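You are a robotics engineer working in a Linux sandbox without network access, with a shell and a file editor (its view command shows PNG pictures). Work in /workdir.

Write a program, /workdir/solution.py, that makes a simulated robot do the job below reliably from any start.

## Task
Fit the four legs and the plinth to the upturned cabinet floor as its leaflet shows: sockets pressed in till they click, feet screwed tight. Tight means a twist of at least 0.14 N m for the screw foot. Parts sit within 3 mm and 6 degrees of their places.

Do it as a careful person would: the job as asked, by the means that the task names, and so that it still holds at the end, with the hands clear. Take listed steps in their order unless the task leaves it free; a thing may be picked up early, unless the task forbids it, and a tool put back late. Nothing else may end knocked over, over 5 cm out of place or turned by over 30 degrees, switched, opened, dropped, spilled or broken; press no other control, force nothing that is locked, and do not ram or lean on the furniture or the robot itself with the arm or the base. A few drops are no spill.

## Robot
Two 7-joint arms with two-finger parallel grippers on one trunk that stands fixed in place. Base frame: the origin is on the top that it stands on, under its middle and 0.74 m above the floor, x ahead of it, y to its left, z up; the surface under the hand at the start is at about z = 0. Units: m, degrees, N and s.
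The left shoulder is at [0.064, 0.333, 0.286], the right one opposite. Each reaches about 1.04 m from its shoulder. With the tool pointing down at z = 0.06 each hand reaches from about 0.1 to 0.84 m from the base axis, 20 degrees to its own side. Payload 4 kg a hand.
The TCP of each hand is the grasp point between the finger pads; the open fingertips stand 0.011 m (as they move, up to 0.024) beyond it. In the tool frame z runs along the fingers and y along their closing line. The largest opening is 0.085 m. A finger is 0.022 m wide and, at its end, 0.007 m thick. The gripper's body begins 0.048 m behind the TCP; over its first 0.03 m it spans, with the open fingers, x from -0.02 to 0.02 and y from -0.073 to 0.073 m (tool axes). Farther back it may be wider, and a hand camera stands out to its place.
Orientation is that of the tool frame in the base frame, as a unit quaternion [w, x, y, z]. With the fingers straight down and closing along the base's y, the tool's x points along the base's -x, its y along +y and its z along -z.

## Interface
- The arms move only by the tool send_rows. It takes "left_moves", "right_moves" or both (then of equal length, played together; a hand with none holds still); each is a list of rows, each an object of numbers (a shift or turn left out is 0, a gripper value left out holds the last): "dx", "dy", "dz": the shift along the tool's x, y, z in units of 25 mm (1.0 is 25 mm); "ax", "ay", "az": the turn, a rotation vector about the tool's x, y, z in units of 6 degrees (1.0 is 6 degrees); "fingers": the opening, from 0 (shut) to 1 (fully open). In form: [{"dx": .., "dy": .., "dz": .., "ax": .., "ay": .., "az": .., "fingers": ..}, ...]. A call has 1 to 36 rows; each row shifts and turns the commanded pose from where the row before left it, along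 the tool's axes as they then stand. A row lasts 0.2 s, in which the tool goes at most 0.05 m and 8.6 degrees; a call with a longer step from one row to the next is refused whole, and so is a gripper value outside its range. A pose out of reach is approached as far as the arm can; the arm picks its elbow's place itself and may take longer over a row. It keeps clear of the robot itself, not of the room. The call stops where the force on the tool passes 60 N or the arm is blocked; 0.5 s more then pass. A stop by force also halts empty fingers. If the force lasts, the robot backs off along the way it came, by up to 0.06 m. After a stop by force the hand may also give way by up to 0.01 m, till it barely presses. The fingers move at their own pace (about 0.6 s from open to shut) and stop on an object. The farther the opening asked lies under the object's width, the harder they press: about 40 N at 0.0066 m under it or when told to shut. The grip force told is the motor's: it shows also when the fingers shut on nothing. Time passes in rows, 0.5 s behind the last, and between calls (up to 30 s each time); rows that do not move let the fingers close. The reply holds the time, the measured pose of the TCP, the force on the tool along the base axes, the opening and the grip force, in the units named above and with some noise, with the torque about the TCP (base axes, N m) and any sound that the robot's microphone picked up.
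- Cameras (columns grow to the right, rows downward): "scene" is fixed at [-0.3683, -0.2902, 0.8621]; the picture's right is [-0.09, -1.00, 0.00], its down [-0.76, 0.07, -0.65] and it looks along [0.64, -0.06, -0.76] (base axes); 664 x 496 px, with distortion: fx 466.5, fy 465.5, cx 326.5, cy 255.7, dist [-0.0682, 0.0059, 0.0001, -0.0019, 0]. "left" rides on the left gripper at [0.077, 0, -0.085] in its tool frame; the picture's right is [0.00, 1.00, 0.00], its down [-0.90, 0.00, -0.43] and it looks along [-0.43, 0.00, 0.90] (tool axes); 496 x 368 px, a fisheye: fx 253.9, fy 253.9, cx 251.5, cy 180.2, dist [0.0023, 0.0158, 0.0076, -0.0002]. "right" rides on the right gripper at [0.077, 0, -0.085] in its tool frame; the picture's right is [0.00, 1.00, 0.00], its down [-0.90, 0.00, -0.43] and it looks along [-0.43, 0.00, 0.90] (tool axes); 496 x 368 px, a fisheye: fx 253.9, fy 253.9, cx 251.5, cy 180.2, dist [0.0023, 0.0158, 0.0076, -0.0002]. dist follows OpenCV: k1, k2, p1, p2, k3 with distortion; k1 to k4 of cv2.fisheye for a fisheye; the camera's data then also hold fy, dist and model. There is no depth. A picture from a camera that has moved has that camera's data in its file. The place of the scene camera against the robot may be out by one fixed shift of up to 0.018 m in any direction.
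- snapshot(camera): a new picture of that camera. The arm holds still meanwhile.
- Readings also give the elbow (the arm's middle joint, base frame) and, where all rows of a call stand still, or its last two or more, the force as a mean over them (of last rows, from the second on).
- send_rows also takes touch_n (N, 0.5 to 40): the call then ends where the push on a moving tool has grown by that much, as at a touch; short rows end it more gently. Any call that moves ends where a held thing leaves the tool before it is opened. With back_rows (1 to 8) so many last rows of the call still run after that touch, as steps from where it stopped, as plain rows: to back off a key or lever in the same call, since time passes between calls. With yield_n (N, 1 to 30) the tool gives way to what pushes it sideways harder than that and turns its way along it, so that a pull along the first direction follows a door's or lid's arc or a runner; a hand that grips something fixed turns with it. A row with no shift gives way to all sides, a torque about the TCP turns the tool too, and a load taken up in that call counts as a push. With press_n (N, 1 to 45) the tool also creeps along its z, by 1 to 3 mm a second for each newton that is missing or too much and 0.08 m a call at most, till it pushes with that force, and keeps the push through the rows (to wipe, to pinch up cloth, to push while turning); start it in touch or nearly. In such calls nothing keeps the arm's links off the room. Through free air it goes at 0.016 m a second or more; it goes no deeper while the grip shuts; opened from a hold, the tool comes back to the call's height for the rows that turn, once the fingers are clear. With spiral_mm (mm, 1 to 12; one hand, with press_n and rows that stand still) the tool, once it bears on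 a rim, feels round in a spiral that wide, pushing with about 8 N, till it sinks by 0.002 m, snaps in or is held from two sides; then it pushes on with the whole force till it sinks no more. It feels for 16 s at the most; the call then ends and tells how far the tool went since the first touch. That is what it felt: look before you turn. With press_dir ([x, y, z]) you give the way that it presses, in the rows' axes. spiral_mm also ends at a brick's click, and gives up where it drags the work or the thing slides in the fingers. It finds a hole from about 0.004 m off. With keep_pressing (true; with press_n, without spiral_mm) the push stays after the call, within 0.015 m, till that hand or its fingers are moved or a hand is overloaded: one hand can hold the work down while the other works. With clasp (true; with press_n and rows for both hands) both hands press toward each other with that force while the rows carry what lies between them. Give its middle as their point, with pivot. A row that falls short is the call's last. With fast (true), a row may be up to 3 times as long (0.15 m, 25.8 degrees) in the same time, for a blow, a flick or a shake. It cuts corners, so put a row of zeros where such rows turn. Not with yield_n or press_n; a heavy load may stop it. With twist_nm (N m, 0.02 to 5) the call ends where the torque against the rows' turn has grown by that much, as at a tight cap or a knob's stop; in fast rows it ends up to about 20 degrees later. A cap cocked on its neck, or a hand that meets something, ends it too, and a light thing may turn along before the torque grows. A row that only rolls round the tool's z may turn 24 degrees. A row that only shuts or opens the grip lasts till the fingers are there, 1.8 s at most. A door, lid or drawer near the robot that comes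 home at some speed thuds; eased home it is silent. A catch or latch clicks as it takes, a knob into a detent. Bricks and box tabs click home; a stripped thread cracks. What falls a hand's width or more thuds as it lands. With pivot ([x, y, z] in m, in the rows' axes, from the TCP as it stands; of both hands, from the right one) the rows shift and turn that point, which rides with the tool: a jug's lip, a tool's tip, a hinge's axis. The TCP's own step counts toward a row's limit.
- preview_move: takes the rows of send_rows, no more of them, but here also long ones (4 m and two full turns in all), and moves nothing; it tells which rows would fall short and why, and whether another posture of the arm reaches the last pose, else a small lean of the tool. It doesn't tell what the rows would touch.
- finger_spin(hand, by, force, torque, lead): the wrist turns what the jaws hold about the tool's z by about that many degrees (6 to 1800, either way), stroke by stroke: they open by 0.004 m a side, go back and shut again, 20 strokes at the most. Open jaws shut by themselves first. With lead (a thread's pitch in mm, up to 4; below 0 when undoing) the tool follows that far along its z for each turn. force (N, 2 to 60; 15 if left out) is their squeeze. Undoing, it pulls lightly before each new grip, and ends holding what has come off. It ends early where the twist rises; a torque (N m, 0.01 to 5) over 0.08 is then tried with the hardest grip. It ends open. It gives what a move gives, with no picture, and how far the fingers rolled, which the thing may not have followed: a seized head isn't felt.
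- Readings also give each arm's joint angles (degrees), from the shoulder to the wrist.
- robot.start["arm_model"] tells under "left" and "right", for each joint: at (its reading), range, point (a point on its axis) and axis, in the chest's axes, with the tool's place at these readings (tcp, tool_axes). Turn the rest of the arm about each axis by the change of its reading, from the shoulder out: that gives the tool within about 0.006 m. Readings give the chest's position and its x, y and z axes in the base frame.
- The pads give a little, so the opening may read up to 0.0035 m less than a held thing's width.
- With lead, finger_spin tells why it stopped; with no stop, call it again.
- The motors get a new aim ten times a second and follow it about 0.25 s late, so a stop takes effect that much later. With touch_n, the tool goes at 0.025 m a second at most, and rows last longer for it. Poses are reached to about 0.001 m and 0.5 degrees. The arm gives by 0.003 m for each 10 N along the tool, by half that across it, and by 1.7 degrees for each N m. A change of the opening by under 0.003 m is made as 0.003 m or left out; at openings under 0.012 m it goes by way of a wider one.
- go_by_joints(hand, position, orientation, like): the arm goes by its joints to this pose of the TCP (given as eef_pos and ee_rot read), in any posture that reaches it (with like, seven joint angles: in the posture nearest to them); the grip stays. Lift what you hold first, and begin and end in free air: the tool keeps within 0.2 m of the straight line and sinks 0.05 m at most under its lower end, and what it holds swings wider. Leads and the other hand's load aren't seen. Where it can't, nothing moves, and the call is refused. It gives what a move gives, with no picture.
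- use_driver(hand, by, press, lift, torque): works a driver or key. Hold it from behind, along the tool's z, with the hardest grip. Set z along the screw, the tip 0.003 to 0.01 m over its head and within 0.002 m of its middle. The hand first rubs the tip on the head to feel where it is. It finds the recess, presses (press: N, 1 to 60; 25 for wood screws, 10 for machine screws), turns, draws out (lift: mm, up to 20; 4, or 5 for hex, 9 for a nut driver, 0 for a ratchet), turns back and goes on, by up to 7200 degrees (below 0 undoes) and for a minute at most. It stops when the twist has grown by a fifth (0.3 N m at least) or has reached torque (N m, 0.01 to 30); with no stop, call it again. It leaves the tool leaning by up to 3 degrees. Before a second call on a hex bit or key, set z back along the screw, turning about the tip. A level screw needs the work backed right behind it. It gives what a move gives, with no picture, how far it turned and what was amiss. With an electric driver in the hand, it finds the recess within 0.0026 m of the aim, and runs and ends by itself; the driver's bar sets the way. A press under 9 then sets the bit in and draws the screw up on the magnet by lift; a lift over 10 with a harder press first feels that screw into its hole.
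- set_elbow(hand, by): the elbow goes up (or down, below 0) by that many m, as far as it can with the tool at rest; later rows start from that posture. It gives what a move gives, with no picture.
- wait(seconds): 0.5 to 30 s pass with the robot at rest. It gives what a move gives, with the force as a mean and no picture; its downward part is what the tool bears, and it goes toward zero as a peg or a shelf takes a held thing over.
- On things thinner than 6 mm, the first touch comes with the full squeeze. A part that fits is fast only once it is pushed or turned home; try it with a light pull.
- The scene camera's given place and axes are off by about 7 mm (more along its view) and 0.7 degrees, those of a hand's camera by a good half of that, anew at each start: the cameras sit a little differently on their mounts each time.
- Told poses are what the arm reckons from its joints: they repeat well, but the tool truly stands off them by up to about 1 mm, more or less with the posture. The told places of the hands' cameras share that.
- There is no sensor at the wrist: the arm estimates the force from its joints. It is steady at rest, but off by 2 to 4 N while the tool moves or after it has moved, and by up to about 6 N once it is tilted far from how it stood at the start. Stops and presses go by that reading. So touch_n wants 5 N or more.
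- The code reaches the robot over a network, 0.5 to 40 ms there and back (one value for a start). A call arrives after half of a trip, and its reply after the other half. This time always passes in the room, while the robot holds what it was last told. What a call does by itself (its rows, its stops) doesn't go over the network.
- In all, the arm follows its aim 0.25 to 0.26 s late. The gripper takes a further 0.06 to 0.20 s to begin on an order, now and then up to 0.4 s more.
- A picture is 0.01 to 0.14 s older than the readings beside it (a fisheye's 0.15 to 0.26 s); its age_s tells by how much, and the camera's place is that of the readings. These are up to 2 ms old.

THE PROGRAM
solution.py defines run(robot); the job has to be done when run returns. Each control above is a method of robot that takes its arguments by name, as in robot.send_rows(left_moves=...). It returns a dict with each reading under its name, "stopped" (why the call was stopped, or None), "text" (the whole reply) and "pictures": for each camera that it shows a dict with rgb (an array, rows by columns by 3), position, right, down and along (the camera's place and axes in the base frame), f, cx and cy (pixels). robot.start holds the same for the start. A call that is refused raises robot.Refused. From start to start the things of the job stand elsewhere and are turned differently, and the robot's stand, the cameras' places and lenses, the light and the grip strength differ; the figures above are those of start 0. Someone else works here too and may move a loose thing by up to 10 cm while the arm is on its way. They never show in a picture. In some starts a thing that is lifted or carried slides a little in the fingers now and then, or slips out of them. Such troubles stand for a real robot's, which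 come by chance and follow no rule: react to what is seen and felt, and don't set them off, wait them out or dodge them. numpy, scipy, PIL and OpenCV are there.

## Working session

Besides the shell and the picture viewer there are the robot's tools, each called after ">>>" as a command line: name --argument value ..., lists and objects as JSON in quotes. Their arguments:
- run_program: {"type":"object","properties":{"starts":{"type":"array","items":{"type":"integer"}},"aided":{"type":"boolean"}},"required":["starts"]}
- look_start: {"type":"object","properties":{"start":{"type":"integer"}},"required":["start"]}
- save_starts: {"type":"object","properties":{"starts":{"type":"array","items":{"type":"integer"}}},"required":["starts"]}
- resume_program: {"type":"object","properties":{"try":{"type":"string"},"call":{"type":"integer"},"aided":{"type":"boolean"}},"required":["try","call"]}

Start 0 reads:
clock: 0.0
left_eef_pos: [0.3751, -0.0242, 0.2711]
left_ee_rot: [0.0, 0.001, 1.0, 0.001]
left_wrist_force: [-0.1, -0.6, -0.4]
left_ft_torque: [0.09, -0.01, 0.02]
left_width: 0.0851
left_gripper_force: 0.2
left_joint angles: [50.5, 24.2, 3.5, 82.2, -1.5, 73.7, 133.2]
left_elbow: [0.174, 0.2002, 0.669]
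right_eef_pos: [0.4246, -0.5684, 0.254]
right_ee_rot: [0.0, 0.0, 1.0, 0.0]
right_wrist_force: [0.1, 0.0, -0.2]
right_ft_torque: [0.0, 0.02, 0.01]
right_width: 0.0851
right_gripper_force: 0.0
right_joint angles: [-16.6, 20.5, 23.3, 92.6, -8.5, 68.6, -138.3]
right_elbow: [0.2019, -0.379, 0.6791]
chest position: [0.0001, -0.0, 0.2858]
chest axes: [[1.0, -0.0002, 0.0], [0.0002, 1.0, 0.0], [0.0, 0.0, 1.0]]
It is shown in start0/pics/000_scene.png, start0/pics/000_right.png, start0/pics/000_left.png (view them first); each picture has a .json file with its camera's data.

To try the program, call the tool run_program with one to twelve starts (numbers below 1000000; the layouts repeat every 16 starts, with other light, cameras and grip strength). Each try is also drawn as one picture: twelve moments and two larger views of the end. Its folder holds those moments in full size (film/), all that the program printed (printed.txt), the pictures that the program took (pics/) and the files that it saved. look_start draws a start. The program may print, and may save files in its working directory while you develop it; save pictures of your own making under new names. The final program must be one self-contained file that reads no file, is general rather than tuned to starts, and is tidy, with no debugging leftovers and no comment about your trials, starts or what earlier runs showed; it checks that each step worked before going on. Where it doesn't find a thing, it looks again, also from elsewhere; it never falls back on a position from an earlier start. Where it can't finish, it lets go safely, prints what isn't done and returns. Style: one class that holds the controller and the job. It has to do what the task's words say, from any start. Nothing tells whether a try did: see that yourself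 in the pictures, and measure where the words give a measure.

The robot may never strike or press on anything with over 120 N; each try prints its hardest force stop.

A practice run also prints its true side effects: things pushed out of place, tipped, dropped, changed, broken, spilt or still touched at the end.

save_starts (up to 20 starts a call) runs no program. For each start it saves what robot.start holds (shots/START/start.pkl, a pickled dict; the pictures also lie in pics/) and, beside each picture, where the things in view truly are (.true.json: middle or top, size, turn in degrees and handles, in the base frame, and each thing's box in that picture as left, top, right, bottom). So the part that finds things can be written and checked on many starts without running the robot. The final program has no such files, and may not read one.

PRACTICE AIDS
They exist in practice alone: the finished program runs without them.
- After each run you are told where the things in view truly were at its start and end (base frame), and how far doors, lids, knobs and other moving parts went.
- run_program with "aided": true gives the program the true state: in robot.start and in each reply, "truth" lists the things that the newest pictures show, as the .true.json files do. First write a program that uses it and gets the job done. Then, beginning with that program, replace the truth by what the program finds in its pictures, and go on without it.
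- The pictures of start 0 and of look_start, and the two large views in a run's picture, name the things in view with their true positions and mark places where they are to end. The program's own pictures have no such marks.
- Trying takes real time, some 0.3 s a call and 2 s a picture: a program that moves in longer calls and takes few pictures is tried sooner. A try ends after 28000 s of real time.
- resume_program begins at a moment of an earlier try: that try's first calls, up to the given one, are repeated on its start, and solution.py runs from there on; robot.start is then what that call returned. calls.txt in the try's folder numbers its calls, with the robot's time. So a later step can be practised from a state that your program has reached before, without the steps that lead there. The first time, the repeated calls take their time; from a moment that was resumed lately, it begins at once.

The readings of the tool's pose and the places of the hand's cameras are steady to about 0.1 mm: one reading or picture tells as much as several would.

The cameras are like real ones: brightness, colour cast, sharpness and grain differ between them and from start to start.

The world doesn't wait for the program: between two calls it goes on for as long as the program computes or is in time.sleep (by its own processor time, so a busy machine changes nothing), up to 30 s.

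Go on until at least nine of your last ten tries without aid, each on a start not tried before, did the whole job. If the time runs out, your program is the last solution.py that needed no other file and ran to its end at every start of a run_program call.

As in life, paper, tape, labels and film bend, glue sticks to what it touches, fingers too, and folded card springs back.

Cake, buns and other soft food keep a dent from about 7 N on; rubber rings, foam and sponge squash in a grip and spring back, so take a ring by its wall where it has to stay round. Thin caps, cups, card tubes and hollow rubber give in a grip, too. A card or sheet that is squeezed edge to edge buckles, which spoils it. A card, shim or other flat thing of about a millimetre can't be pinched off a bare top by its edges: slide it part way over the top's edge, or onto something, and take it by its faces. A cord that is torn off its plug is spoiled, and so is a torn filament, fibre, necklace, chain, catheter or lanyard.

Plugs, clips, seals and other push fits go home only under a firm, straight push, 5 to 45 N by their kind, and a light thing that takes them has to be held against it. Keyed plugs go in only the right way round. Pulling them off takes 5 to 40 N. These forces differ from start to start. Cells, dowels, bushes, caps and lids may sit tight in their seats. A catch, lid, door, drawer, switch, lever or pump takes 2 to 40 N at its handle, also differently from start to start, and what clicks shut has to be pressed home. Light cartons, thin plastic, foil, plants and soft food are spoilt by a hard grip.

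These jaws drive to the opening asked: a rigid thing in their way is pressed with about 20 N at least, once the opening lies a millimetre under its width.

```bash
cd /workdir; ls -laR . | head -50; cat start0/pics/*.json; nproc; free -g; python3 -c "import cv2, scipy, numpy; print(cv2.__version__, scipy.__version__, numpy.__version__)"
```

```text
.:
total 16
drwxr-xr-x  4 agent agent 4096 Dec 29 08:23 .
drwxr-xr-x 22 root  root  4096 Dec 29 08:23 ..
drwxr-xr-x  2 agent agent 4096 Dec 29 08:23 pics
drwxr-xr-x  3 agent agent 4096 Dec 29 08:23 start0

./pics:
total 8
drwxr-xr-x 2 agent agent 4096 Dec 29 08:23 .
drwxr-xr-x 4 agent agent 4096 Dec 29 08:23 ..

./start0:
total 12
drwxr-xr-x 3 agent agent 4096 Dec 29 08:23 .
drwxr-xr-x 4 agent agent 4096 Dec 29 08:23 ..
drwxr-xr-x 2 agent agent 4096 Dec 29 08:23 pics

./start0/pics:
total 1128
drwxr-xr-x 2 agent agent   4096 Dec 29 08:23 .
drwxr-xr-x 3 agent agent   4096 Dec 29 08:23 ..
-rw-r--r-- 1 agent agent    267 Jan  1  1970 000_left.json
-rw-r--r-- 1 agent agent 287273 Jan  1  1970 000_left.png
-rw-r--r-- 1 agent agent    273 Jan  1  1970 000_right.json
-rw-r--r-- 1 agent agent 301263 Jan  1  1970 000_right.png
-rw-r--r-- 1 agent agent    279 Jan  1  1970 000_scene.json
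-rw-r--r-- 1 agent agent 539017 Jan  1  1970 000_scene.png
{"position": [0.2985, -0.0249, 0.3559], "right": [0.0011, 1.0, 0.0019], "down": [0.9028, -0.0017, 0.43], "along": [0.43, 0.0013, -0.9028], "f": 253.9, "cx": 251.5, "cy": 180.2, "fy": 253.9, "dist": [0.0023, 0.0158, 0.0076, -0.0002], "model": "fisheye", "age_s": 0.24}{"position": [0.3481, -0.5693, 0.339], "right": [0.0008, 1.0, -0.0004], "down": [0.9027, -0.0006, 0.4302], "along": [0.4302, -0.0007, -0.9027], "f": 253.9, "cx": 251.5, "cy": 180.2, "fy": 253.9, "dist": [0.0023, 0.0158, 0.0076, -0.0002], "model": "fisheye", "age_s": 0.253}{"position": [-0.3683, -0.2902, 0.8621], "right": [-0.0893, -0.996, 0.0], "down": [-0.7592, 0.0681, -0.6472], "along": [0.6446, -0.0578, -0.7623], "f": 466.5, "cx": 326.5, "cy": 255.7, "fy": 465.5, "dist": [-0.0682, 0.0059, 0.0001, -0.0019, 0], "model": "radial", "age_s": 0.018}2
               total        used        free      shared  buff/cache   available
Mem:               3           0           3           0           0           3
Swap:              0           0           0
4.12.0 1.16.1 2.3.5
```

View /workdir/start0/pics/000_scene.png

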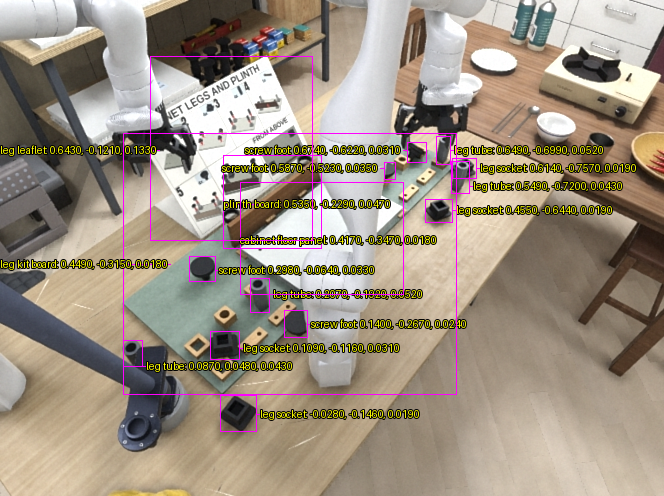

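View /workdir/start0/pics/000_left.png

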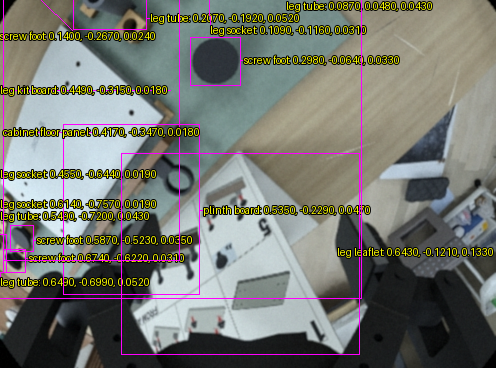

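View /workdir/start0/pics/000_right.png

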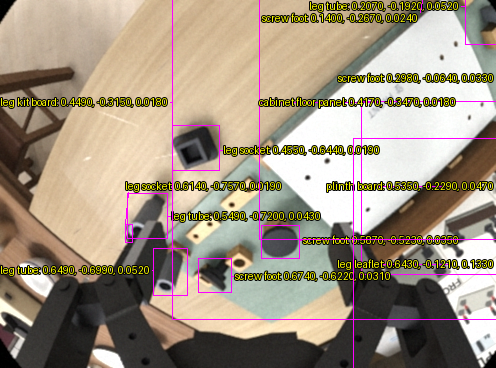

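>>> save_starts --starts '[0,1,2,3,4,5,6,7,8,9,10,11,12,13,14,15]'

```text
shots/0: start.pkl, pics/000_scene.true.json, pics/000_right.true.json, pics/000_left.true.json
shots/1: start.pkl, pics/000_scene.true.json, pics/000_right.true.json, pics/000_left.true.json
shots/2: start.pkl, pics/000_scene.true.json, pics/000_right.true.json, pics/000_left.true.json
shots/3: start.pkl, pics/000_scene.true.json, pics/000_right.true.json, pics/000_left.true.json
shots/4: start.pkl, pics/000_scene.true.json, pics/000_right.true.json, pics/000_left.true.json
shots/5: start.pkl, pics/000_scene.true.json, pics/000_right.true.json, pics/000_left.true.json
shots/6: start.pkl, pics/000_scene.true.json, pics/000_right.true.json, pics/000_left.true.json
shots/7: start.pkl, pics/000_scene.true.json, pics/000_right.true.json, pics/000_left.true.json
shots/8: start.pkl, pics/000_scene.true.json, pics/000_right.true.json, pics/000_left.true.json
shots/9: start.pkl, pics/000_scene.true.json, pics/000_right.true.json, pics/000_left.true.json
shots/10: start.pkl, pics/000_scene.true.json, pics/000_right.true.json, pics/000_left.true.json
shots/11: start.pkl, pics/000_scene.true.json, pics/000_right.true.json, pics/000_left.true.json
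shots/12: start.pkl, pics/000_scene.true.json, pics/000_right.true.json, pics/000_left.true.json
shots/13: start.pkl, pics/000_scene.true.json, pics/000_right.true.json, pics/000_left.true.json
shots/14: start.pkl, pics/000_scene.true.json, pics/000_right.true.json, pics/000_left.true.json
shots/15: start.pkl, pics/000_scene.true.json, pics/000_right.true.json, pics/000_left.true.json
```

```bash
cd /workdir; ls shots/0 shots/0/pics; cat shots/0/pics/000_scene.true.json; python3 -c "
import pickle
d=pickle.load(open('shots/0/start.pkl','rb'))
for k,v in d.items():
    if k!='pictures': print(k,':',v)
for c,p in d['pictures'].items():
    print(c,{k:(v if k!='rgb' else v.shape) for k,v in p.items()})
"
```

```text
shots/0:
pics
start.pkl

shots/0/pics:
000_left.json
000_left.png
000_left.true.json
000_right.json
000_right.png
000_right.true.json
000_scene.json
000_scene.png
000_scene.true.json
{"time_s": 0.0, "things": [{"name": "leg tube", "centre": [0.087, 0.048, 0.043], "size": [0.032, 0.032, 0.085], "yaw": -23.0, "tilt": 0, "foot_top_z": [0.0, 0.085], "box": [123, 340, 142, 366]}, {"name": "leg tube", "centre": [0.649, -0.699, 0.052], "size": [0.032, 0.032, 0.085], "yaw": -45.0, "tilt": 0, "foot_top_z": [0.009, 0.094], "box": [436, 136, 450, 164]}, {"name": "leg tube", "centre": [0.207, -0.192, 0.052], "size": [0.032, 0.032, 0.085], "yaw": -145.0, "tilt": 0, "foot_top_z": [0.009, 0.094], "box": [250, 278, 269, 312]}, {"name": "leg tube", "centre": [0.549, -0.72, 0.043], "size": [0.032, 0.032, 0.085], "yaw": 134.0, "tilt": 0, "foot_top_z": [0.0, 0.085], "box": [451, 161, 469, 193]}, {"name": "plinth board", "centre": [0.535, -0.229, 0.047], "size": [0.36, 0.072, 0.075], "yaw": -45.0, "tilt": 0, "foot_top_z": [0.009, 0.084], "box": [223, 155, 321, 248]}, {"name": "leg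 socket", "centre": [-0.028, -0.146, 0.019], "size": [0.056, 0.05, 0.038], "yaw": 53.0, "tilt": 0, "foot_top_z": [0.0, 0.038], "box": [220, 395, 256, 431]}, {"name": "leg socket", "centre": [0.455, -0.644, 0.019], "size": [0.056, 0.05, 0.038], "yaw": -70.0, "tilt": 0, "foot_top_z": [0.0, 0.038], "box": [425, 199, 452, 222]}, {"name": "leg socket", "centre": [0.109, -0.116, 0.031], "size": [0.056, 0.05, 0.038], "yaw": -85.0, "tilt": 4, "foot_top_z": [0.01, 0.053], "box": [210, 331, 239, 359]}, {"name": "leg socket", "centre": [0.614, -0.757, 0.019], "size": [0.056, 0.05, 0.038], "yaw": -161.0, "tilt": 0, "foot_top_z": [0.0, 0.038], "box": [452, 158, 476, 178]}, {"name": "screw foot", "centre": [0.14, -0.267, 0.024], "size": [0.054, 0.054, 0.047], "yaw": 50.0, "tilt": 0, "foot_top_z": [0.0, 0.047], "box": [284, 310, 307, 337]}, {"name": "screw foot", "centre": [0.587, -0.523, 0.035], "size": [0.054, 0.054, 0.047], "yaw": -45.0, "tilt": 0, "foot_top_z": [0.011, 0.058], "box": [384, 162, 395, 179]}, {"name": "screw foot", "centre": [0.298, -0.064, 0.033], "size": [0.054, 0.054, 0.047], "yaw": -125.0, "tilt": 0, "foot_top_z": [0.009, 0.056], "box": [189, 256, 215, 281]}, {"name": "screw foot", "centre": [0.674, -0.622, 0.031], "size": [0.054, 0.054, 0.047], "yaw": 157.0, "tilt": 44, "foot_top_z": [-0.01, 0.073], "box": [407, 142, 426, 162]}, {"name": "cabinet floor panel", "centre": [0.417, -0.347, 0.018], "size": [0.36, 0.22, 0.018], "yaw": -45.0, "tilt": 0, "foot_top_z": [0.009, 0.027], "box": [240, 182, 403, 294]}, {"name": "leg leaflet", "centre": [0.643, -0.121, 0.133], "size": [0.42, 0.193, 0.265], "yaw": -45.0, "tilt": 0, "foot_top_z": [0.0, 0.265], "box": [150, 56, 312, 240]}, {"name": "leg kit board", "centre": [0.449, -0.315, 0.018], "size": [0.9, 0.33, 0.035], "yaw":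 -45.0, "tilt": 0, "foot_top_z": [0.0, 0.035], "box": [123, 133, 456, 394]}]}stopped : None
text : clock: 0.0
left_eef_pos: [0.3751, -0.0242, 0.2711]
left_ee_rot: [0.0, 0.001, 1.0, 0.001]
left_wrist_force: [-0.1, -0.6, -0.4]
left_ft_torque: [0.09, -0.01, 0.02]
left_width: 0.0851
left_gripper_force: 0.2
left_joint angles: [50.5, 24.2, 3.5, 82.2, -1.5, 73.7, 133.2]
left_elbow: [0.174, 0.2002, 0.669]
right_eef_pos: [0.4246, -0.5684, 0.254]
right_ee_rot: [0.0, 0.0, 1.0, 0.0]
right_wrist_force: [0.1, 0.0, -0.2]
right_ft_torque: [0.0, 0.02, 0.01]
right_width: 0.0851
right_gripper_force: 0.0
right_joint angles: [-16.6, 20.5, 23.3, 92.6, -8.5, 68.6, -138.3]
right_elbow: [0.2019, -0.379, 0.6791]
chest position: [0.0001, -0.0, 0.2858]
chest axes: [[1.0, -0.0002, 0.0], [0.0002, 1.0, 0.0], [0.0, 0.0, 1.0]]
clock : 0.0
left_eef_pos : [0.3751, -0.0242, 0.2711]
left_ee_rot : [0.0, 0.001, 1.0, 0.001]
left_wrist_force : [-0.1, -0.6, -0.4]
left_ft_torque : [0.09, -0.01, 0.02]
left_width : 0.0851
left_gripper_force : 0.2
left_joint angles : [50.5, 24.2, 3.5, 82.2, -1.5, 73.7, 133.2]
left_elbow : [0.174, 0.2002, 0.669]
right_eef_pos : [0.4246, -0.5684, 0.254]
right_ee_rot : [0.0, 0.0, 1.0, 0.0]
right_wrist_force : [0.1, 0.0, -0.2]
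right_ft_torque : [0.0, 0.02, 0.01]
right_width : 0.0851
right_gripper_force : 0.0
right_joint angles : [-16.6, 20.5, 23.3, 92.6, -8.5, 68.6, -138.3]
right_elbow : [0.2019, -0.379, 0.6791]
chest position : [0.0001, -0.0, 0.2858]
chest axes : [[1.0, -0.0002, 0.0], [0.0002, 1.0, 0.0], [0.0, 0.0, 1.0]]
arm_model : {'left': {'at': [50.45, 24.22, 3.48, 82.21, -1.46, 73.71, 133.18], 'range': [[-175.0, 175.0], [-126.0, 126.0], [-175.0, 175.0], [2.0, 145.0], [-175.0, 175.0], [-117.0, 117.0], [-175.0, 175.0]], 'point': [[0.06, 0.33, -0.1283], [0.0641, 0.3334, 0.0], [0.124, 0.2709, 0.1919], [0.1743, 0.2001, 0.3836], [0.3063, 0.0498, 0.3247], [0.3757, -0.0245, 0.2948], [0.3754, -0.0243, 0.1274]], 'axis': [[0.0, 0.0, -1.0], [0.7711, 0.6367, 0.0], [0.2612, -0.3163, 0.912], [0.7345, 0.6782, 0.0249], [0.656, -0.7001, -0.282], [0.7298, 0.6837, 0.0004], [-0.0008, 0.0013, -1.0]], 'slides': [False, False, False, False, False, False, False], 'tcp': [0.3753, -0.0242, -0.0147], 'tool_axes': [[-1.0, 0.0008, 0.0008], [0.0008, 1.0, 0.0013], [-0.0008, 0.0013, -1.0]]}, 'right': {'at': [-16.62, 20.54, 23.3, 92.6, -8.53, 68.63, -138.32], 'range': [[-175.0, 175.0], [-126.0, 126.0], [-175.0, 175.0], [2.0, 145.0], [-175.0, 175.0], [-117.0, 117.0], [-175.0, 175.0]], 'point': [[0.06, -0.33, -0.1283], [0.0585, -0.3352, 0.0], [0.1274, -0.3624, 0.197], [0.2021, -0.3785, 0.3932], [0.3509, -0.5028, 0.3163], [0.4246, -0.5683, 0.2777], [0.4247, -0.5683, 0.1103]], 'axis': [[0.0, 0.0, 1.0], [0.286, 0.9582, 0.0], [-0.3362, 0.1003, -0.9364], [0.6175, 0.7742, -0.1388], [-0.6951, 0.6197, 0.3644], [0.6653, 0.7466, -0.0007], [0.0004, 0.0006, 1.0]], 'slides': [False, False, False, False, False, False, False], 'tcp': [0.4246, -0.5683, -0.0318], 'tool_axes': [[-1.0, 0.0004, 0.0004], [0.0004, 1.0, -0.0006], [-0.0004, -0.0006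, -1.0]]}}
scene {'position': array([-0.3683, -0.2902,  0.8621]), 'right': array([-0.0893, -0.996 ,  0.    ]), 'down': array([-0.7592,  0.0681, -0.6472]), 'along': array([ 0.6446, -0.0578, -0.7623]), 'f': 466.5, 'cx': 326.5, 'cy': 255.7, 'fy': 465.5, 'dist': array([-0.0682,  0.0059,  0.0001, -0.0019,  0.    ]), 'model': 'radial', 'age_s': 0.018, 'rgb': (496, 664, 3)}
right {'position': array([ 0.3481, -0.5693,  0.339 ]), 'right': array([ 8.e-04,  1.e+00, -4.e-04]), 'down': array([ 9.027e-01, -6.000e-04,  4.302e-01]), 'along': array([ 4.302e-01, -7.000e-04, -9.027e-01]), 'f': 253.9, 'cx': 251.5, 'cy': 180.2, 'fy': 253.9, 'dist': array([ 0.0023,  0.0158,  0.0076, -0.0002]), 'model': 'fisheye', 'age_s': 0.253, 'rgb': (368, 496, 3)}
left {'position': array([ 0.2985, -0.0249,  0.3559]), 'right': array([0.0011, 1.    , 0.0019]), 'down': array([ 0.9028, -0.0017,  0.43  ]), 'along': array([ 0.43  ,  0.0013, -0.9028]), 'f': 253.9, 'cx': 251.5, 'cy': 180.2, 'fy': 253.9, 'dist': array([ 0.0023,  0.0158,  0.0076, -0.0002]), 'model': 'fisheye', 'age_s': 0.24, 'rgb': (368, 496, 3)}
```

```bash
cd /workdir; mkdir -p v; python3 -c "
import cv2,numpy as np
for g in range(4):
    ims=[cv2.imread(f'shots/{i}/pics/000_scene.png') for i in range(4*g,4*g+4)]
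    print([i.shape for i in ims])
    cv2.imwrite(f'v/sc{g}.png',np.vstack([np.hstack(ims[:2]),np.hstack(ims[2:])]))
"
```

```text
[(496, 664, 3), (496, 664, 3), (496, 664, 3), (496, 664, 3)]
[(496, 664, 3), (496, 664, 3), (496, 664, 3), (496, 664, 3)]
[(496, 664, 3), (496, 664, 3), (496, 664, 3), (496, 664, 3)]
[(496, 664, 3), (496, 664, 3), (496, 664, 3), (496, 664, 3)]
```

View /workdir/v/sc0.png

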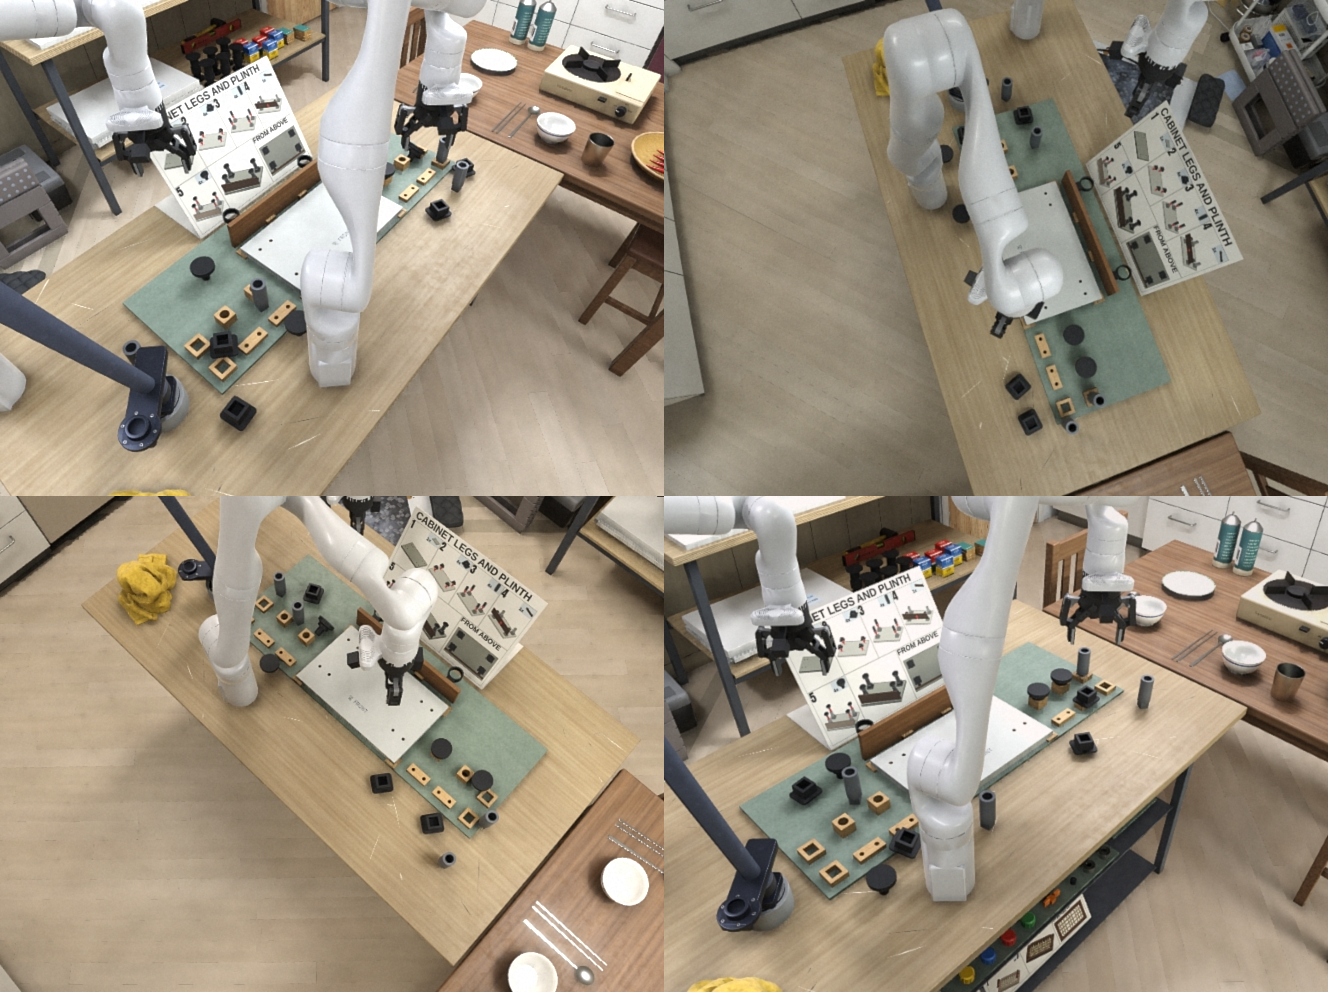

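View /workdir/v/sc1.png

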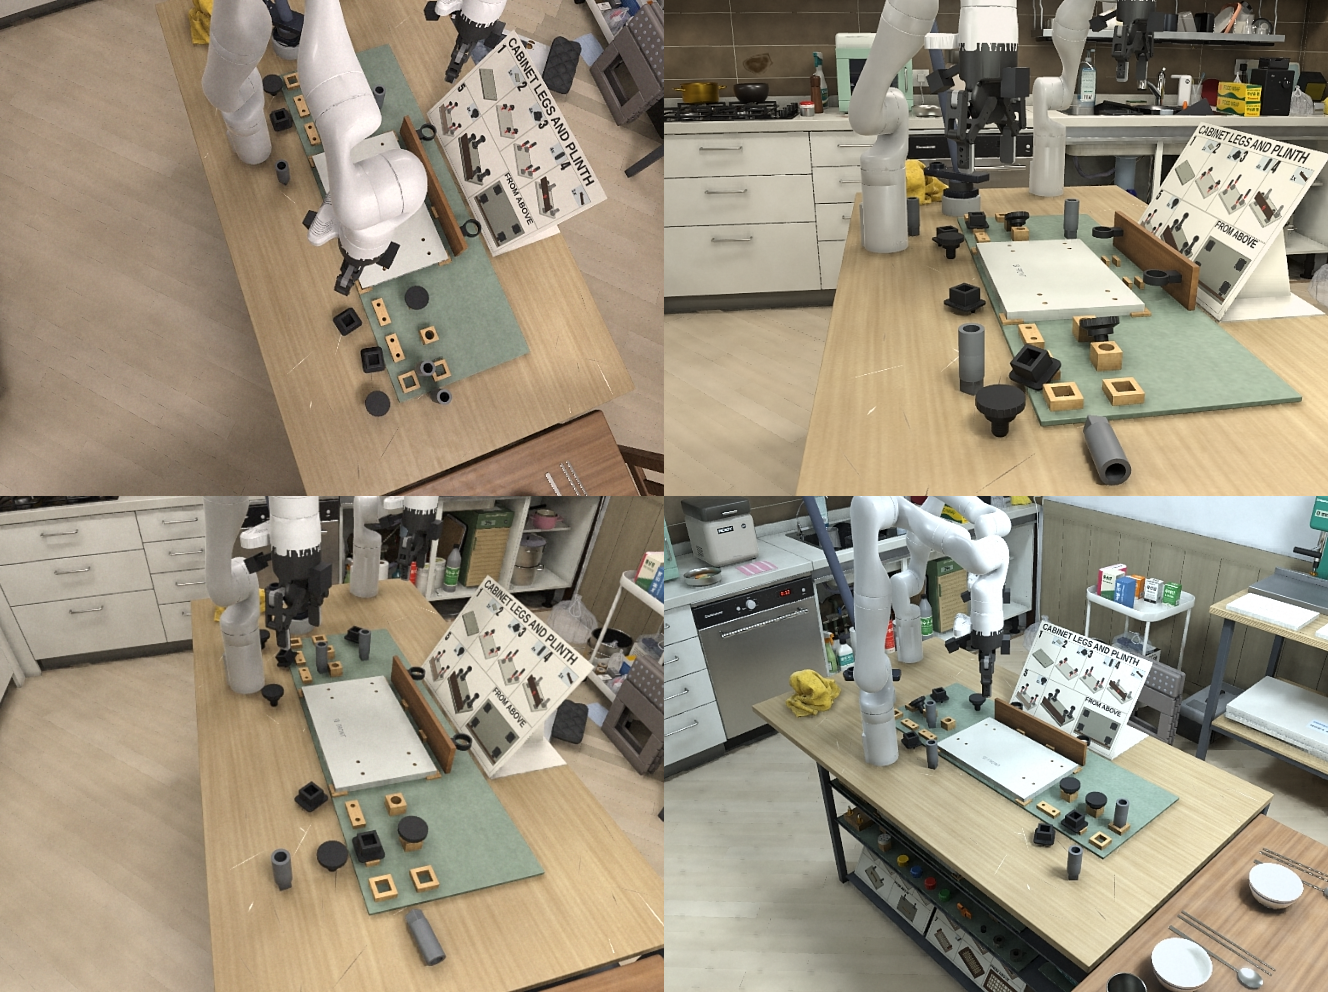

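View /workdir/v/sc2.png

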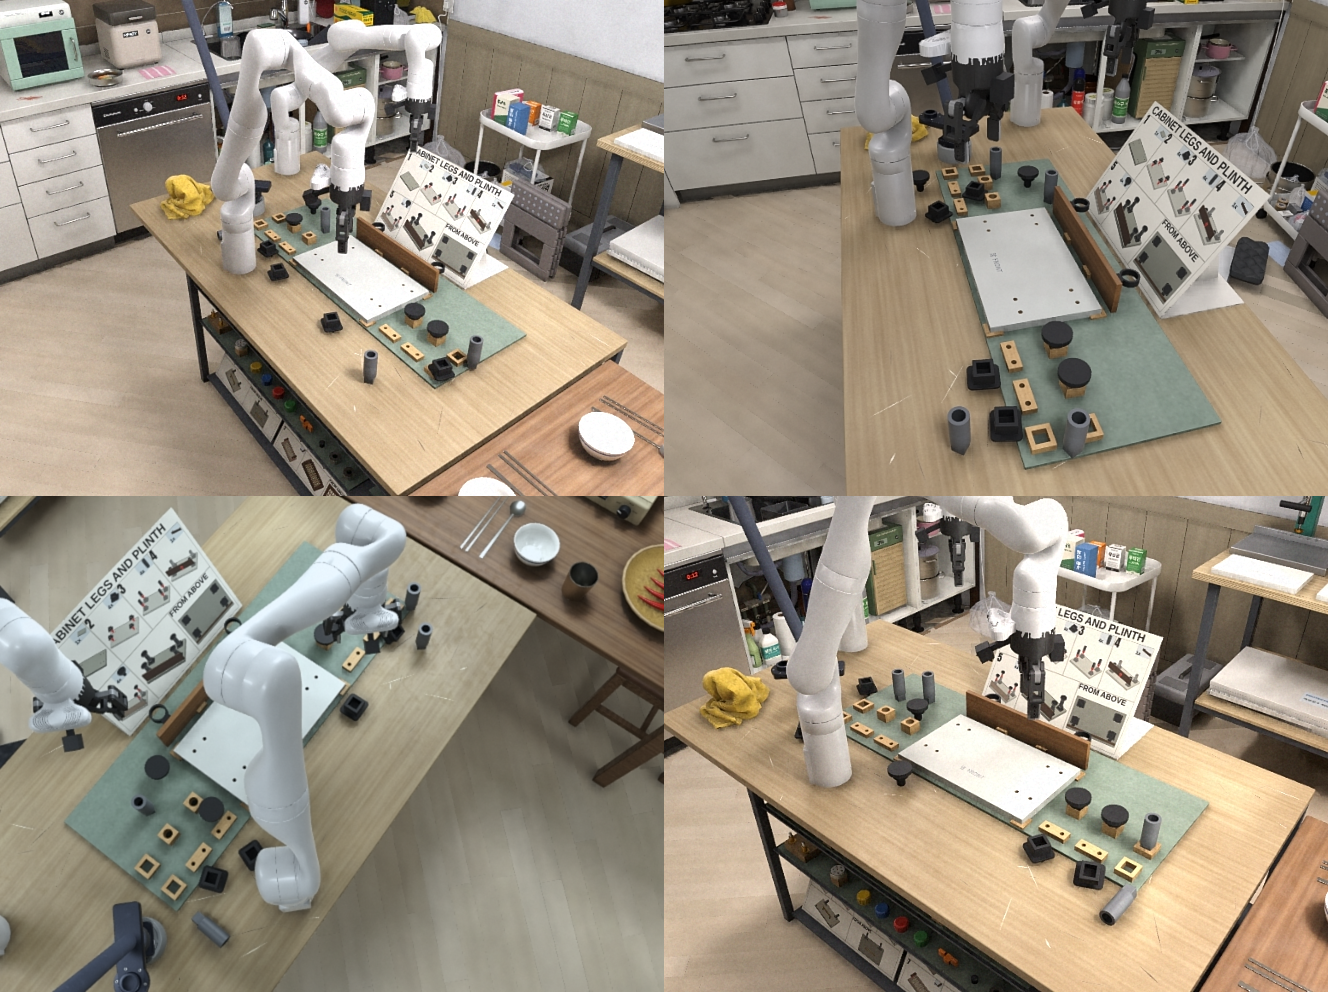

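View /workdir/v/sc3.png

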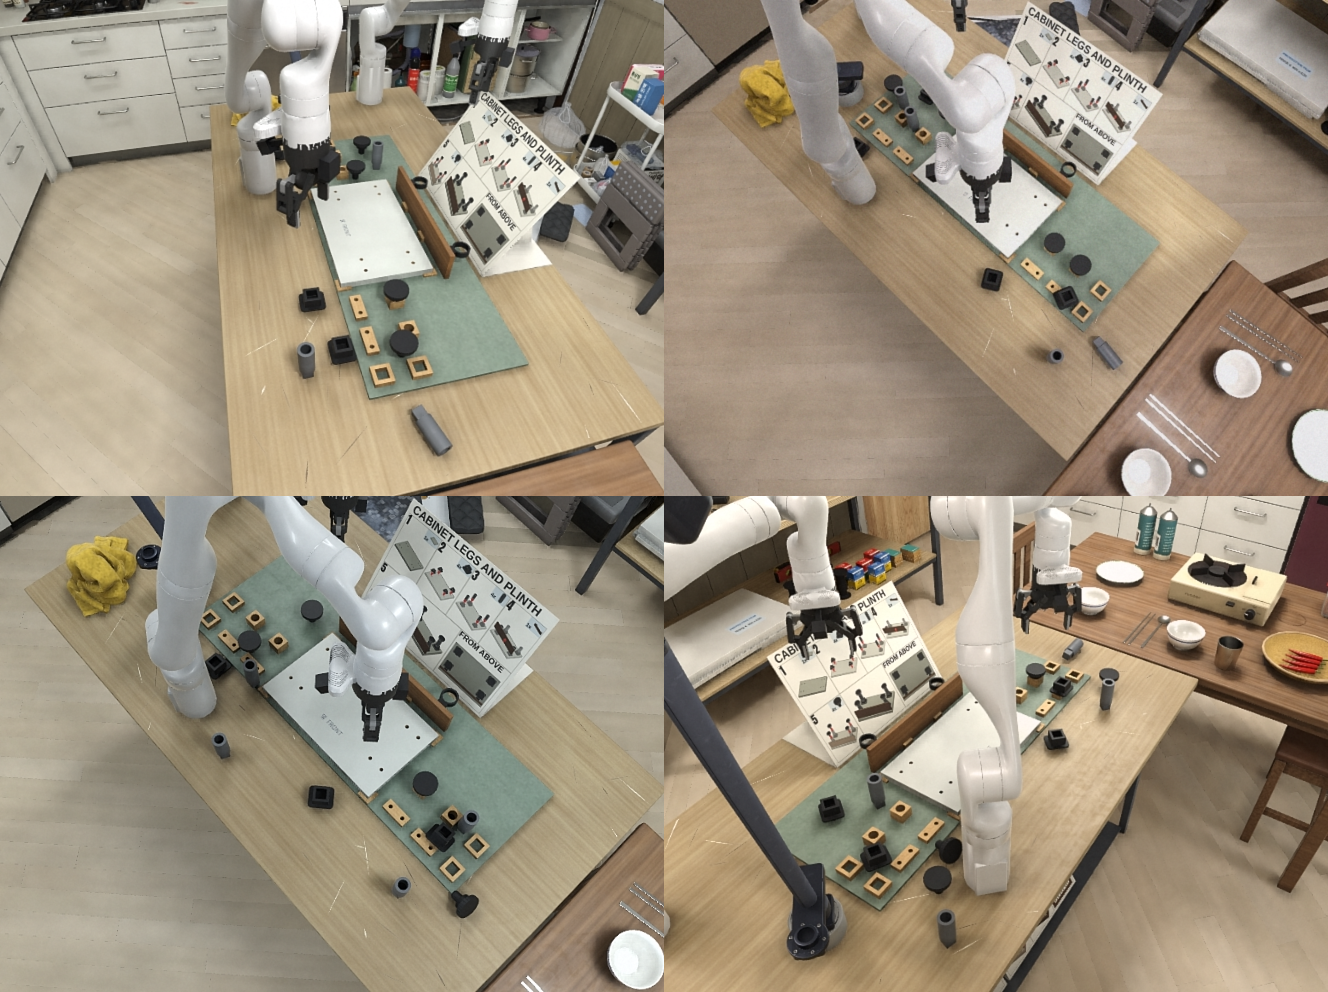

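```bash
cd /workdir; cat > tab.py <<'E'
import json,glob,sys,pickle
for i in map(int,sys.argv[1:]):
    T={}
    for c in ['scene','left','right']:
        for t in json.load(open(f'shots/{i}/pics/000_{c}.true.json'))['things']:
            T[(t['name'],tuple(t['centre']))]=t
    d=pickle.load(open(f'shots/{i}/start.pkl','rb'))
    print('---',i,d['left_eef_pos'],d['right_eef_pos'],d['chest position'],d['arm_model']['right']['point'][0])
    for k in sorted(T):
        t=T[k]
        print(' ',t['name'][:13].ljust(13),t['centre'],t['yaw'],t['tilt'],t['foot_top_z'], {a:b for a,b in t.items() if a not in('name','centre','yaw','tilt','foot_top_z','box','size')} or '', t['size'] if t['name'][0] in 'pc' else '')
E
python3 tab.py 1 2 3 4 5 6 7
```

```text
--- 1 [0.4588, -0.0338, 0.3594] [0.4035, -0.5521, 0.2775] [0.0001, 0.0, 0.2859] [0.06, -0.33, -0.1283]
  cabinet floor [0.417, -0.347, 0.018] -45.0 0 [0.009, 0.027]  [0.36, 0.22, 0.018]
  leg kit board [0.449, -0.315, 0.018] -45.0 0 [0.0, 0.035]  
  leg leaflet   [0.643, -0.121, 0.133] -45.0 0 [0.0, 0.265]  
  leg socket    [0.072, -0.124, 0.032] 128.0 0 [0.013, 0.051]  
  leg socket    [0.195, 0.011, 0.028] -143.0 0 [0.009, 0.047]  
  leg socket    [0.516, -0.706, 0.019] 66.0 0 [0.0, 0.038]  
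  leg socket    [0.582, -0.772, 0.019] -37.0 0 [0.0, 0.038]  
  leg tube      [0.116, 0.057, 0.043] -11.0 0 [0.0, 0.085]  
  leg tube      [0.263, -0.057, 0.052] 134.0 0 [0.009, 0.094]  
  leg tube      [0.667, -0.732, 0.052] -86.0 0 [0.009, 0.094]  
  leg tube      [0.702, -0.646, 0.052] -45.0 0 [0.009, 0.094]  
  plinth board  [0.535, -0.229, 0.047] -45.0 0 [0.009, 0.084]  [0.36, 0.072, 0.075]
  screw foot    [0.045, -0.214, 0.024] -98.0 0 [0.0, 0.047]  
  screw foot    [0.175, -0.354, 0.024] -44.0 0 [0.0, 0.047]  
  screw foot    [0.587, -0.523, 0.035] -45.0 0 [0.011, 0.058]  
  screw foot    [0.648, -0.585, 0.035] -45.0 0 [0.011, 0.058]  
--- 2 [0.3762, -0.0001, 0.2506] [0.4323, -0.4545, 0.3117] [0.0001, 0.0001, 0.2856] [0.06, -0.33, -0.1283]
  cabinet floor [0.417, -0.346, 0.018] -45.0 0 [0.009, 0.027]  [0.36, 0.22, 0.018]
  leg kit board [0.449, -0.315, 0.018] -45.0 0 [0.0, 0.035]  
  leg leaflet   [0.643, -0.121, 0.133] -45.0 0 [0.0, 0.265]  
  leg socket    [0.021, -0.21, 0.019] 26.0 0 [0.0, 0.038]  
  leg socket    [0.262, -0.034, 0.028] 71.0 0 [0.009, 0.047]  
  leg socket    [0.433, -0.602, 0.019] -173.0 0 [0.0, 0.038]  
  leg socket    [0.556, -0.709, 0.019] 7.0 0 [0.0, 0.038]  
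  leg tube      [0.167, -0.021, 0.052] -32.0 0 [0.009, 0.094]  
  leg tube      [0.22, -0.118, 0.052] 118.0 0 [0.009, 0.094]  
  leg tube      [0.578, -0.808, 0.043] -34.0 0 [0.0, 0.085]  
  leg tube      [0.687, -0.711, 0.052] 138.0 0 [0.009, 0.094]  
  plinth board  [0.535, -0.228, 0.047] -45.0 0 [0.009, 0.084]  [0.36, 0.072, 0.075]
  screw foot    [0.141, -0.267, 0.024] -6.0 0 [0.0, 0.047]  
  screw foot    [0.285, -0.15, 0.027] -163.0 64 [-0.012, 0.066]  
  screw foot    [0.587, -0.523, 0.035] -45.0 0 [0.011, 0.058]  
  screw foot    [0.684, -0.61, 0.033] 13.0 0 [0.009, 0.056]  
--- 3 [0.3749, -0.036, 0.2636] [0.4312, -0.6157, 0.2955] [0.0001, -0.0, 0.2856] [0.06, -0.33, -0.1283]
  cabinet floor [0.417, -0.347, 0.018] -45.0 0 [0.009, 0.027]  [0.36, 0.22, 0.018]
  leg kit board [0.449, -0.315, 0.018] -45.0 0 [0.0, 0.035]  
  leg leaflet   [0.643, -0.121, 0.133] -45.0 0 [0.0, 0.265]  
  leg socket    [0.135, -0.243, 0.024] -107.0 15 [-0.004, 0.051]  
  leg socket    [0.272, -0.019, 0.028] -37.0 0 [0.009, 0.047]  
  leg socket    [0.427, -0.618, 0.019] 102.0 0 [0.0, 0.038]  
  leg socket    [0.59, -0.643, 0.03] -45.0 0 [0.011, 0.049]  
  leg tube      [0.198, -0.4, 0.043] -124.0 0 [0.0, 0.085]  
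  leg tube      [0.259, -0.125, 0.052] 90.0 0 [0.009, 0.094]  
  leg tube      [0.591, -0.786, 0.043] 100.0 0 [0.0, 0.085]  
  leg tube      [0.702, -0.646, 0.052] -45.0 0 [0.009, 0.094]  
  plinth board  [0.535, -0.229, 0.047] -45.0 0 [0.009, 0.084]  [0.36, 0.072, 0.075]
  screw foot    [0.035, -0.209, 0.024] 158.0 0 [0.0, 0.047]  
  screw foot    [0.333, -0.081, 0.033] -146.0 0 [0.009, 0.056]  
  screw foot    [0.587, -0.523, 0.035] -45.0 0 [0.011, 0.058]  
  screw foot    [0.648, -0.585, 0.035] -45.0 0 [0.011, 0.058]  
--- 4 [0.4521, -0.0829, 0.2809] [0.4398, -0.5658, 0.3041] [-0.0001, -0.0001, 0.2858] [0.06, -0.33, -0.1283]
  cabinet floor [0.417, -0.347, 0.018] -45.0 0 [0.009, 0.027]  [0.36, 0.22, 0.018]
  leg kit board [0.449, -0.315, 0.018] -45.0 0 [0.0, 0.035]  
  leg leaflet   [0.643, -0.121, 0.133] -45.0 0 [0.0, 0.265]  
  leg socket    [0.09, -0.233, 0.019] 134.0 0 [0.0, 0.038]  
  leg socket    [0.145, -0.021, 0.028] 147.0 24 [0.0, 0.055]  
  leg socket    [0.467, -0.634, 0.019] 58.0 0 [0.0, 0.038]  
  leg socket    [0.556, -0.689, 0.019] -57.0 0 [0.0, 0.038]  
  leg tube      [0.173, -0.377, 0.043] -95.0 0 [0.0, 0.085]  
  leg tube      [0.3, -0.091, 0.052] 77.0 0 [0.009, 0.094]  
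  leg tube      [0.662, -0.661, 0.052] -165.0 0 [0.009, 0.094]  
  leg tube      [0.718, -0.7, 0.043] 44.0 0 [0.0, 0.085]  
  plinth board  [0.535, -0.229, 0.047] -45.0 0 [0.009, 0.084]  [0.36, 0.072, 0.075]
  screw foot    [0.03, -0.161, 0.024] 81.0 0 [0.0, 0.047]  
  screw foot    [0.218, -0.208, 0.033] 21.0 0 [0.009, 0.056]  
  screw foot    [0.587, -0.523, 0.035] -45.0 0 [0.011, 0.058]  
  screw foot    [0.602, -0.772, 0.024] -76.0 0 [0.0, 0.047]  
--- 5 [0.4591, -0.024, 0.3593] [0.5035, -0.5689, 0.266] [0.0001, 0.0, 0.2858] [0.06, -0.33, -0.1283]
  cabinet floor [0.453, -0.311, 0.018] -45.0 0 [0.009, 0.027]  [0.36, 0.22, 0.018]
  leg kit board [0.484, -0.279, 0.018] -45.0 0 [0.0, 0.035]  
  leg leaflet   [0.678, -0.086, 0.133] -45.0 0 [0.0, 0.265]  
  leg socket    [0.156, -0.242, 0.019] 66.0 0 [0.0, 0.038]  
  leg socket    [0.156, -0.138, 0.03] -45.0 0 [0.011, 0.049]  
  leg socket    [0.406, -0.498, 0.019] 175.0 0 [0.0, 0.038]  
  leg socket    [0.629, -0.641, 0.028] -9.0 27 [-0.002, 0.058]  
  leg tube      [0.043, -0.229, 0.043] 164.0 0 [0.0, 0.085]  
  leg tube      [0.354, -0.059, 0.052] -131.0 0 [0.009, 0.094]  
  leg tube      [0.573, -0.695, 0.043] 93.0 0 [0.0, 0.085]  
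  leg tube      [0.77, -0.725, 0.016] 41.0 90 [-0.003, 0.035]  
  plinth board  [0.564, -0.195, 0.047] 135.0 0 [0.009, 0.084]  [0.36, 0.072, 0.075]
  screw foot    [0.218, -0.305, 0.024] -26.0 0 [0.0, 0.047]  
  screw foot    [0.25, -0.112, 0.033] -115.0 28 [-0.004, 0.07]  
  screw foot    [0.655, -0.75, 0.024] -107.0 0 [0.0, 0.047]  
  screw foot    [0.66, -0.518, 0.033] -116.0 28 [-0.003, 0.07]  
--- 6 [0.3747, -0.0354, 0.2787] [0.3772, -0.5242, 0.3429] [-0.0002, 0.0, 0.2858] [0.06, -0.33, -0.1283]
  cabinet floor [0.417, -0.347, 0.018] -45.0 0 [0.009, 0.027]  [0.36, 0.22, 0.018]
  leg kit board [0.449, -0.315, 0.018] -45.0 0 [0.0, 0.035]  
  leg leaflet   [0.643, -0.121, 0.133] -45.0 0 [0.0, 0.265]  
  leg socket    [0.093, -0.198, 0.023] 96.0 26 [-0.01, 0.056]  
  leg socket    [0.204, 0.003, 0.028] 176.0 0 [0.009, 0.047]  
  leg socket    [0.433, -0.59, 0.019] -104.0 0 [0.0, 0.038]  
  leg socket    [0.59, -0.643, 0.03] -45.0 0 [0.011, 0.049]  
  leg tube      [0.205, -0.188, 0.052] 145.0 0 [0.009, 0.094]  
  leg tube      [0.272, -0.071, 0.052] -41.0 0 [0.009, 0.094]  
  leg tube      [0.495, -0.774, 0.043] 143.0 0 [0.0, 0.085]  
  leg tube      [0.745, -0.741, 0.016] -130.0 90 [-0.006, 0.038]  
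  plinth board  [0.535, -0.229, 0.047] -45.0 0 [0.009, 0.084]  [0.36, 0.072, 0.075]
  screw foot    [-0.021, -0.162, 0.024] 29.0 0 [0.0, 0.047]  
  screw foot    [0.175, -0.368, 0.024] 77.0 0 [0.0, 0.047]  
  screw foot    [0.549, -0.701, 0.024] -148.0 0 [0.0, 0.047]  
  screw foot    [0.648, -0.585, 0.035] -45.0 0 [0.011, 0.058]  
--- 7 [0.376, -0.0074, 0.2709] [0.3719, -0.5047, 0.34] [-0.0002, 0.0001, 0.2858] [0.06, -0.33, -0.1283]
  cabinet floor [0.417, -0.347, 0.018] -45.0 0 [0.009, 0.027]  [0.36, 0.22, 0.018]
  leg kit board [0.449, -0.315, 0.018] -45.0 0 [0.0, 0.035]  
  leg leaflet   [0.643, -0.121, 0.133] -45.0 0 [0.0, 0.265]  
  leg socket    [0.137, -0.267, 0.019] 120.0 0 [0.0, 0.038]  
  leg socket    [0.199, -0.008, 0.028] -61.0 0 [0.009, 0.047]  
  leg socket    [0.515, -0.68, 0.019] 81.0 0 [0.0, 0.038]  
  leg socket    [0.59, -0.643, 0.03] -45.0 0 [0.011, 0.049]  
  leg tube      [0.189, -0.173, 0.052] -74.0 0 [0.009, 0.094]  
  leg tube      [0.212, -0.377, 0.043] -20.0 0 [0.0, 0.085]  
  leg tube      [0.575, -0.806, 0.043] 0.0 0 [0.0, 0.085]  
  leg tube      [0.702, -0.646, 0.052] -45.0 0 [0.009, 0.094]  
  plinth board  [0.535, -0.229, 0.047] -45.0 0 [0.009, 0.084]  [0.36, 0.072, 0.075]
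  screw foot    [0.144, -0.086, 0.031] 178.0 43 [-0.011, 0.074]  
  screw foot    [0.327, -0.069, 0.033] -33.0 0 [0.009, 0.056]  
  screw foot    [0.587, -0.523, 0.035] -45.0 0 [0.011, 0.058]  
  screw foot    [0.648, -0.585, 0.035] -45.0 0 [0.011, 0.058]  
```

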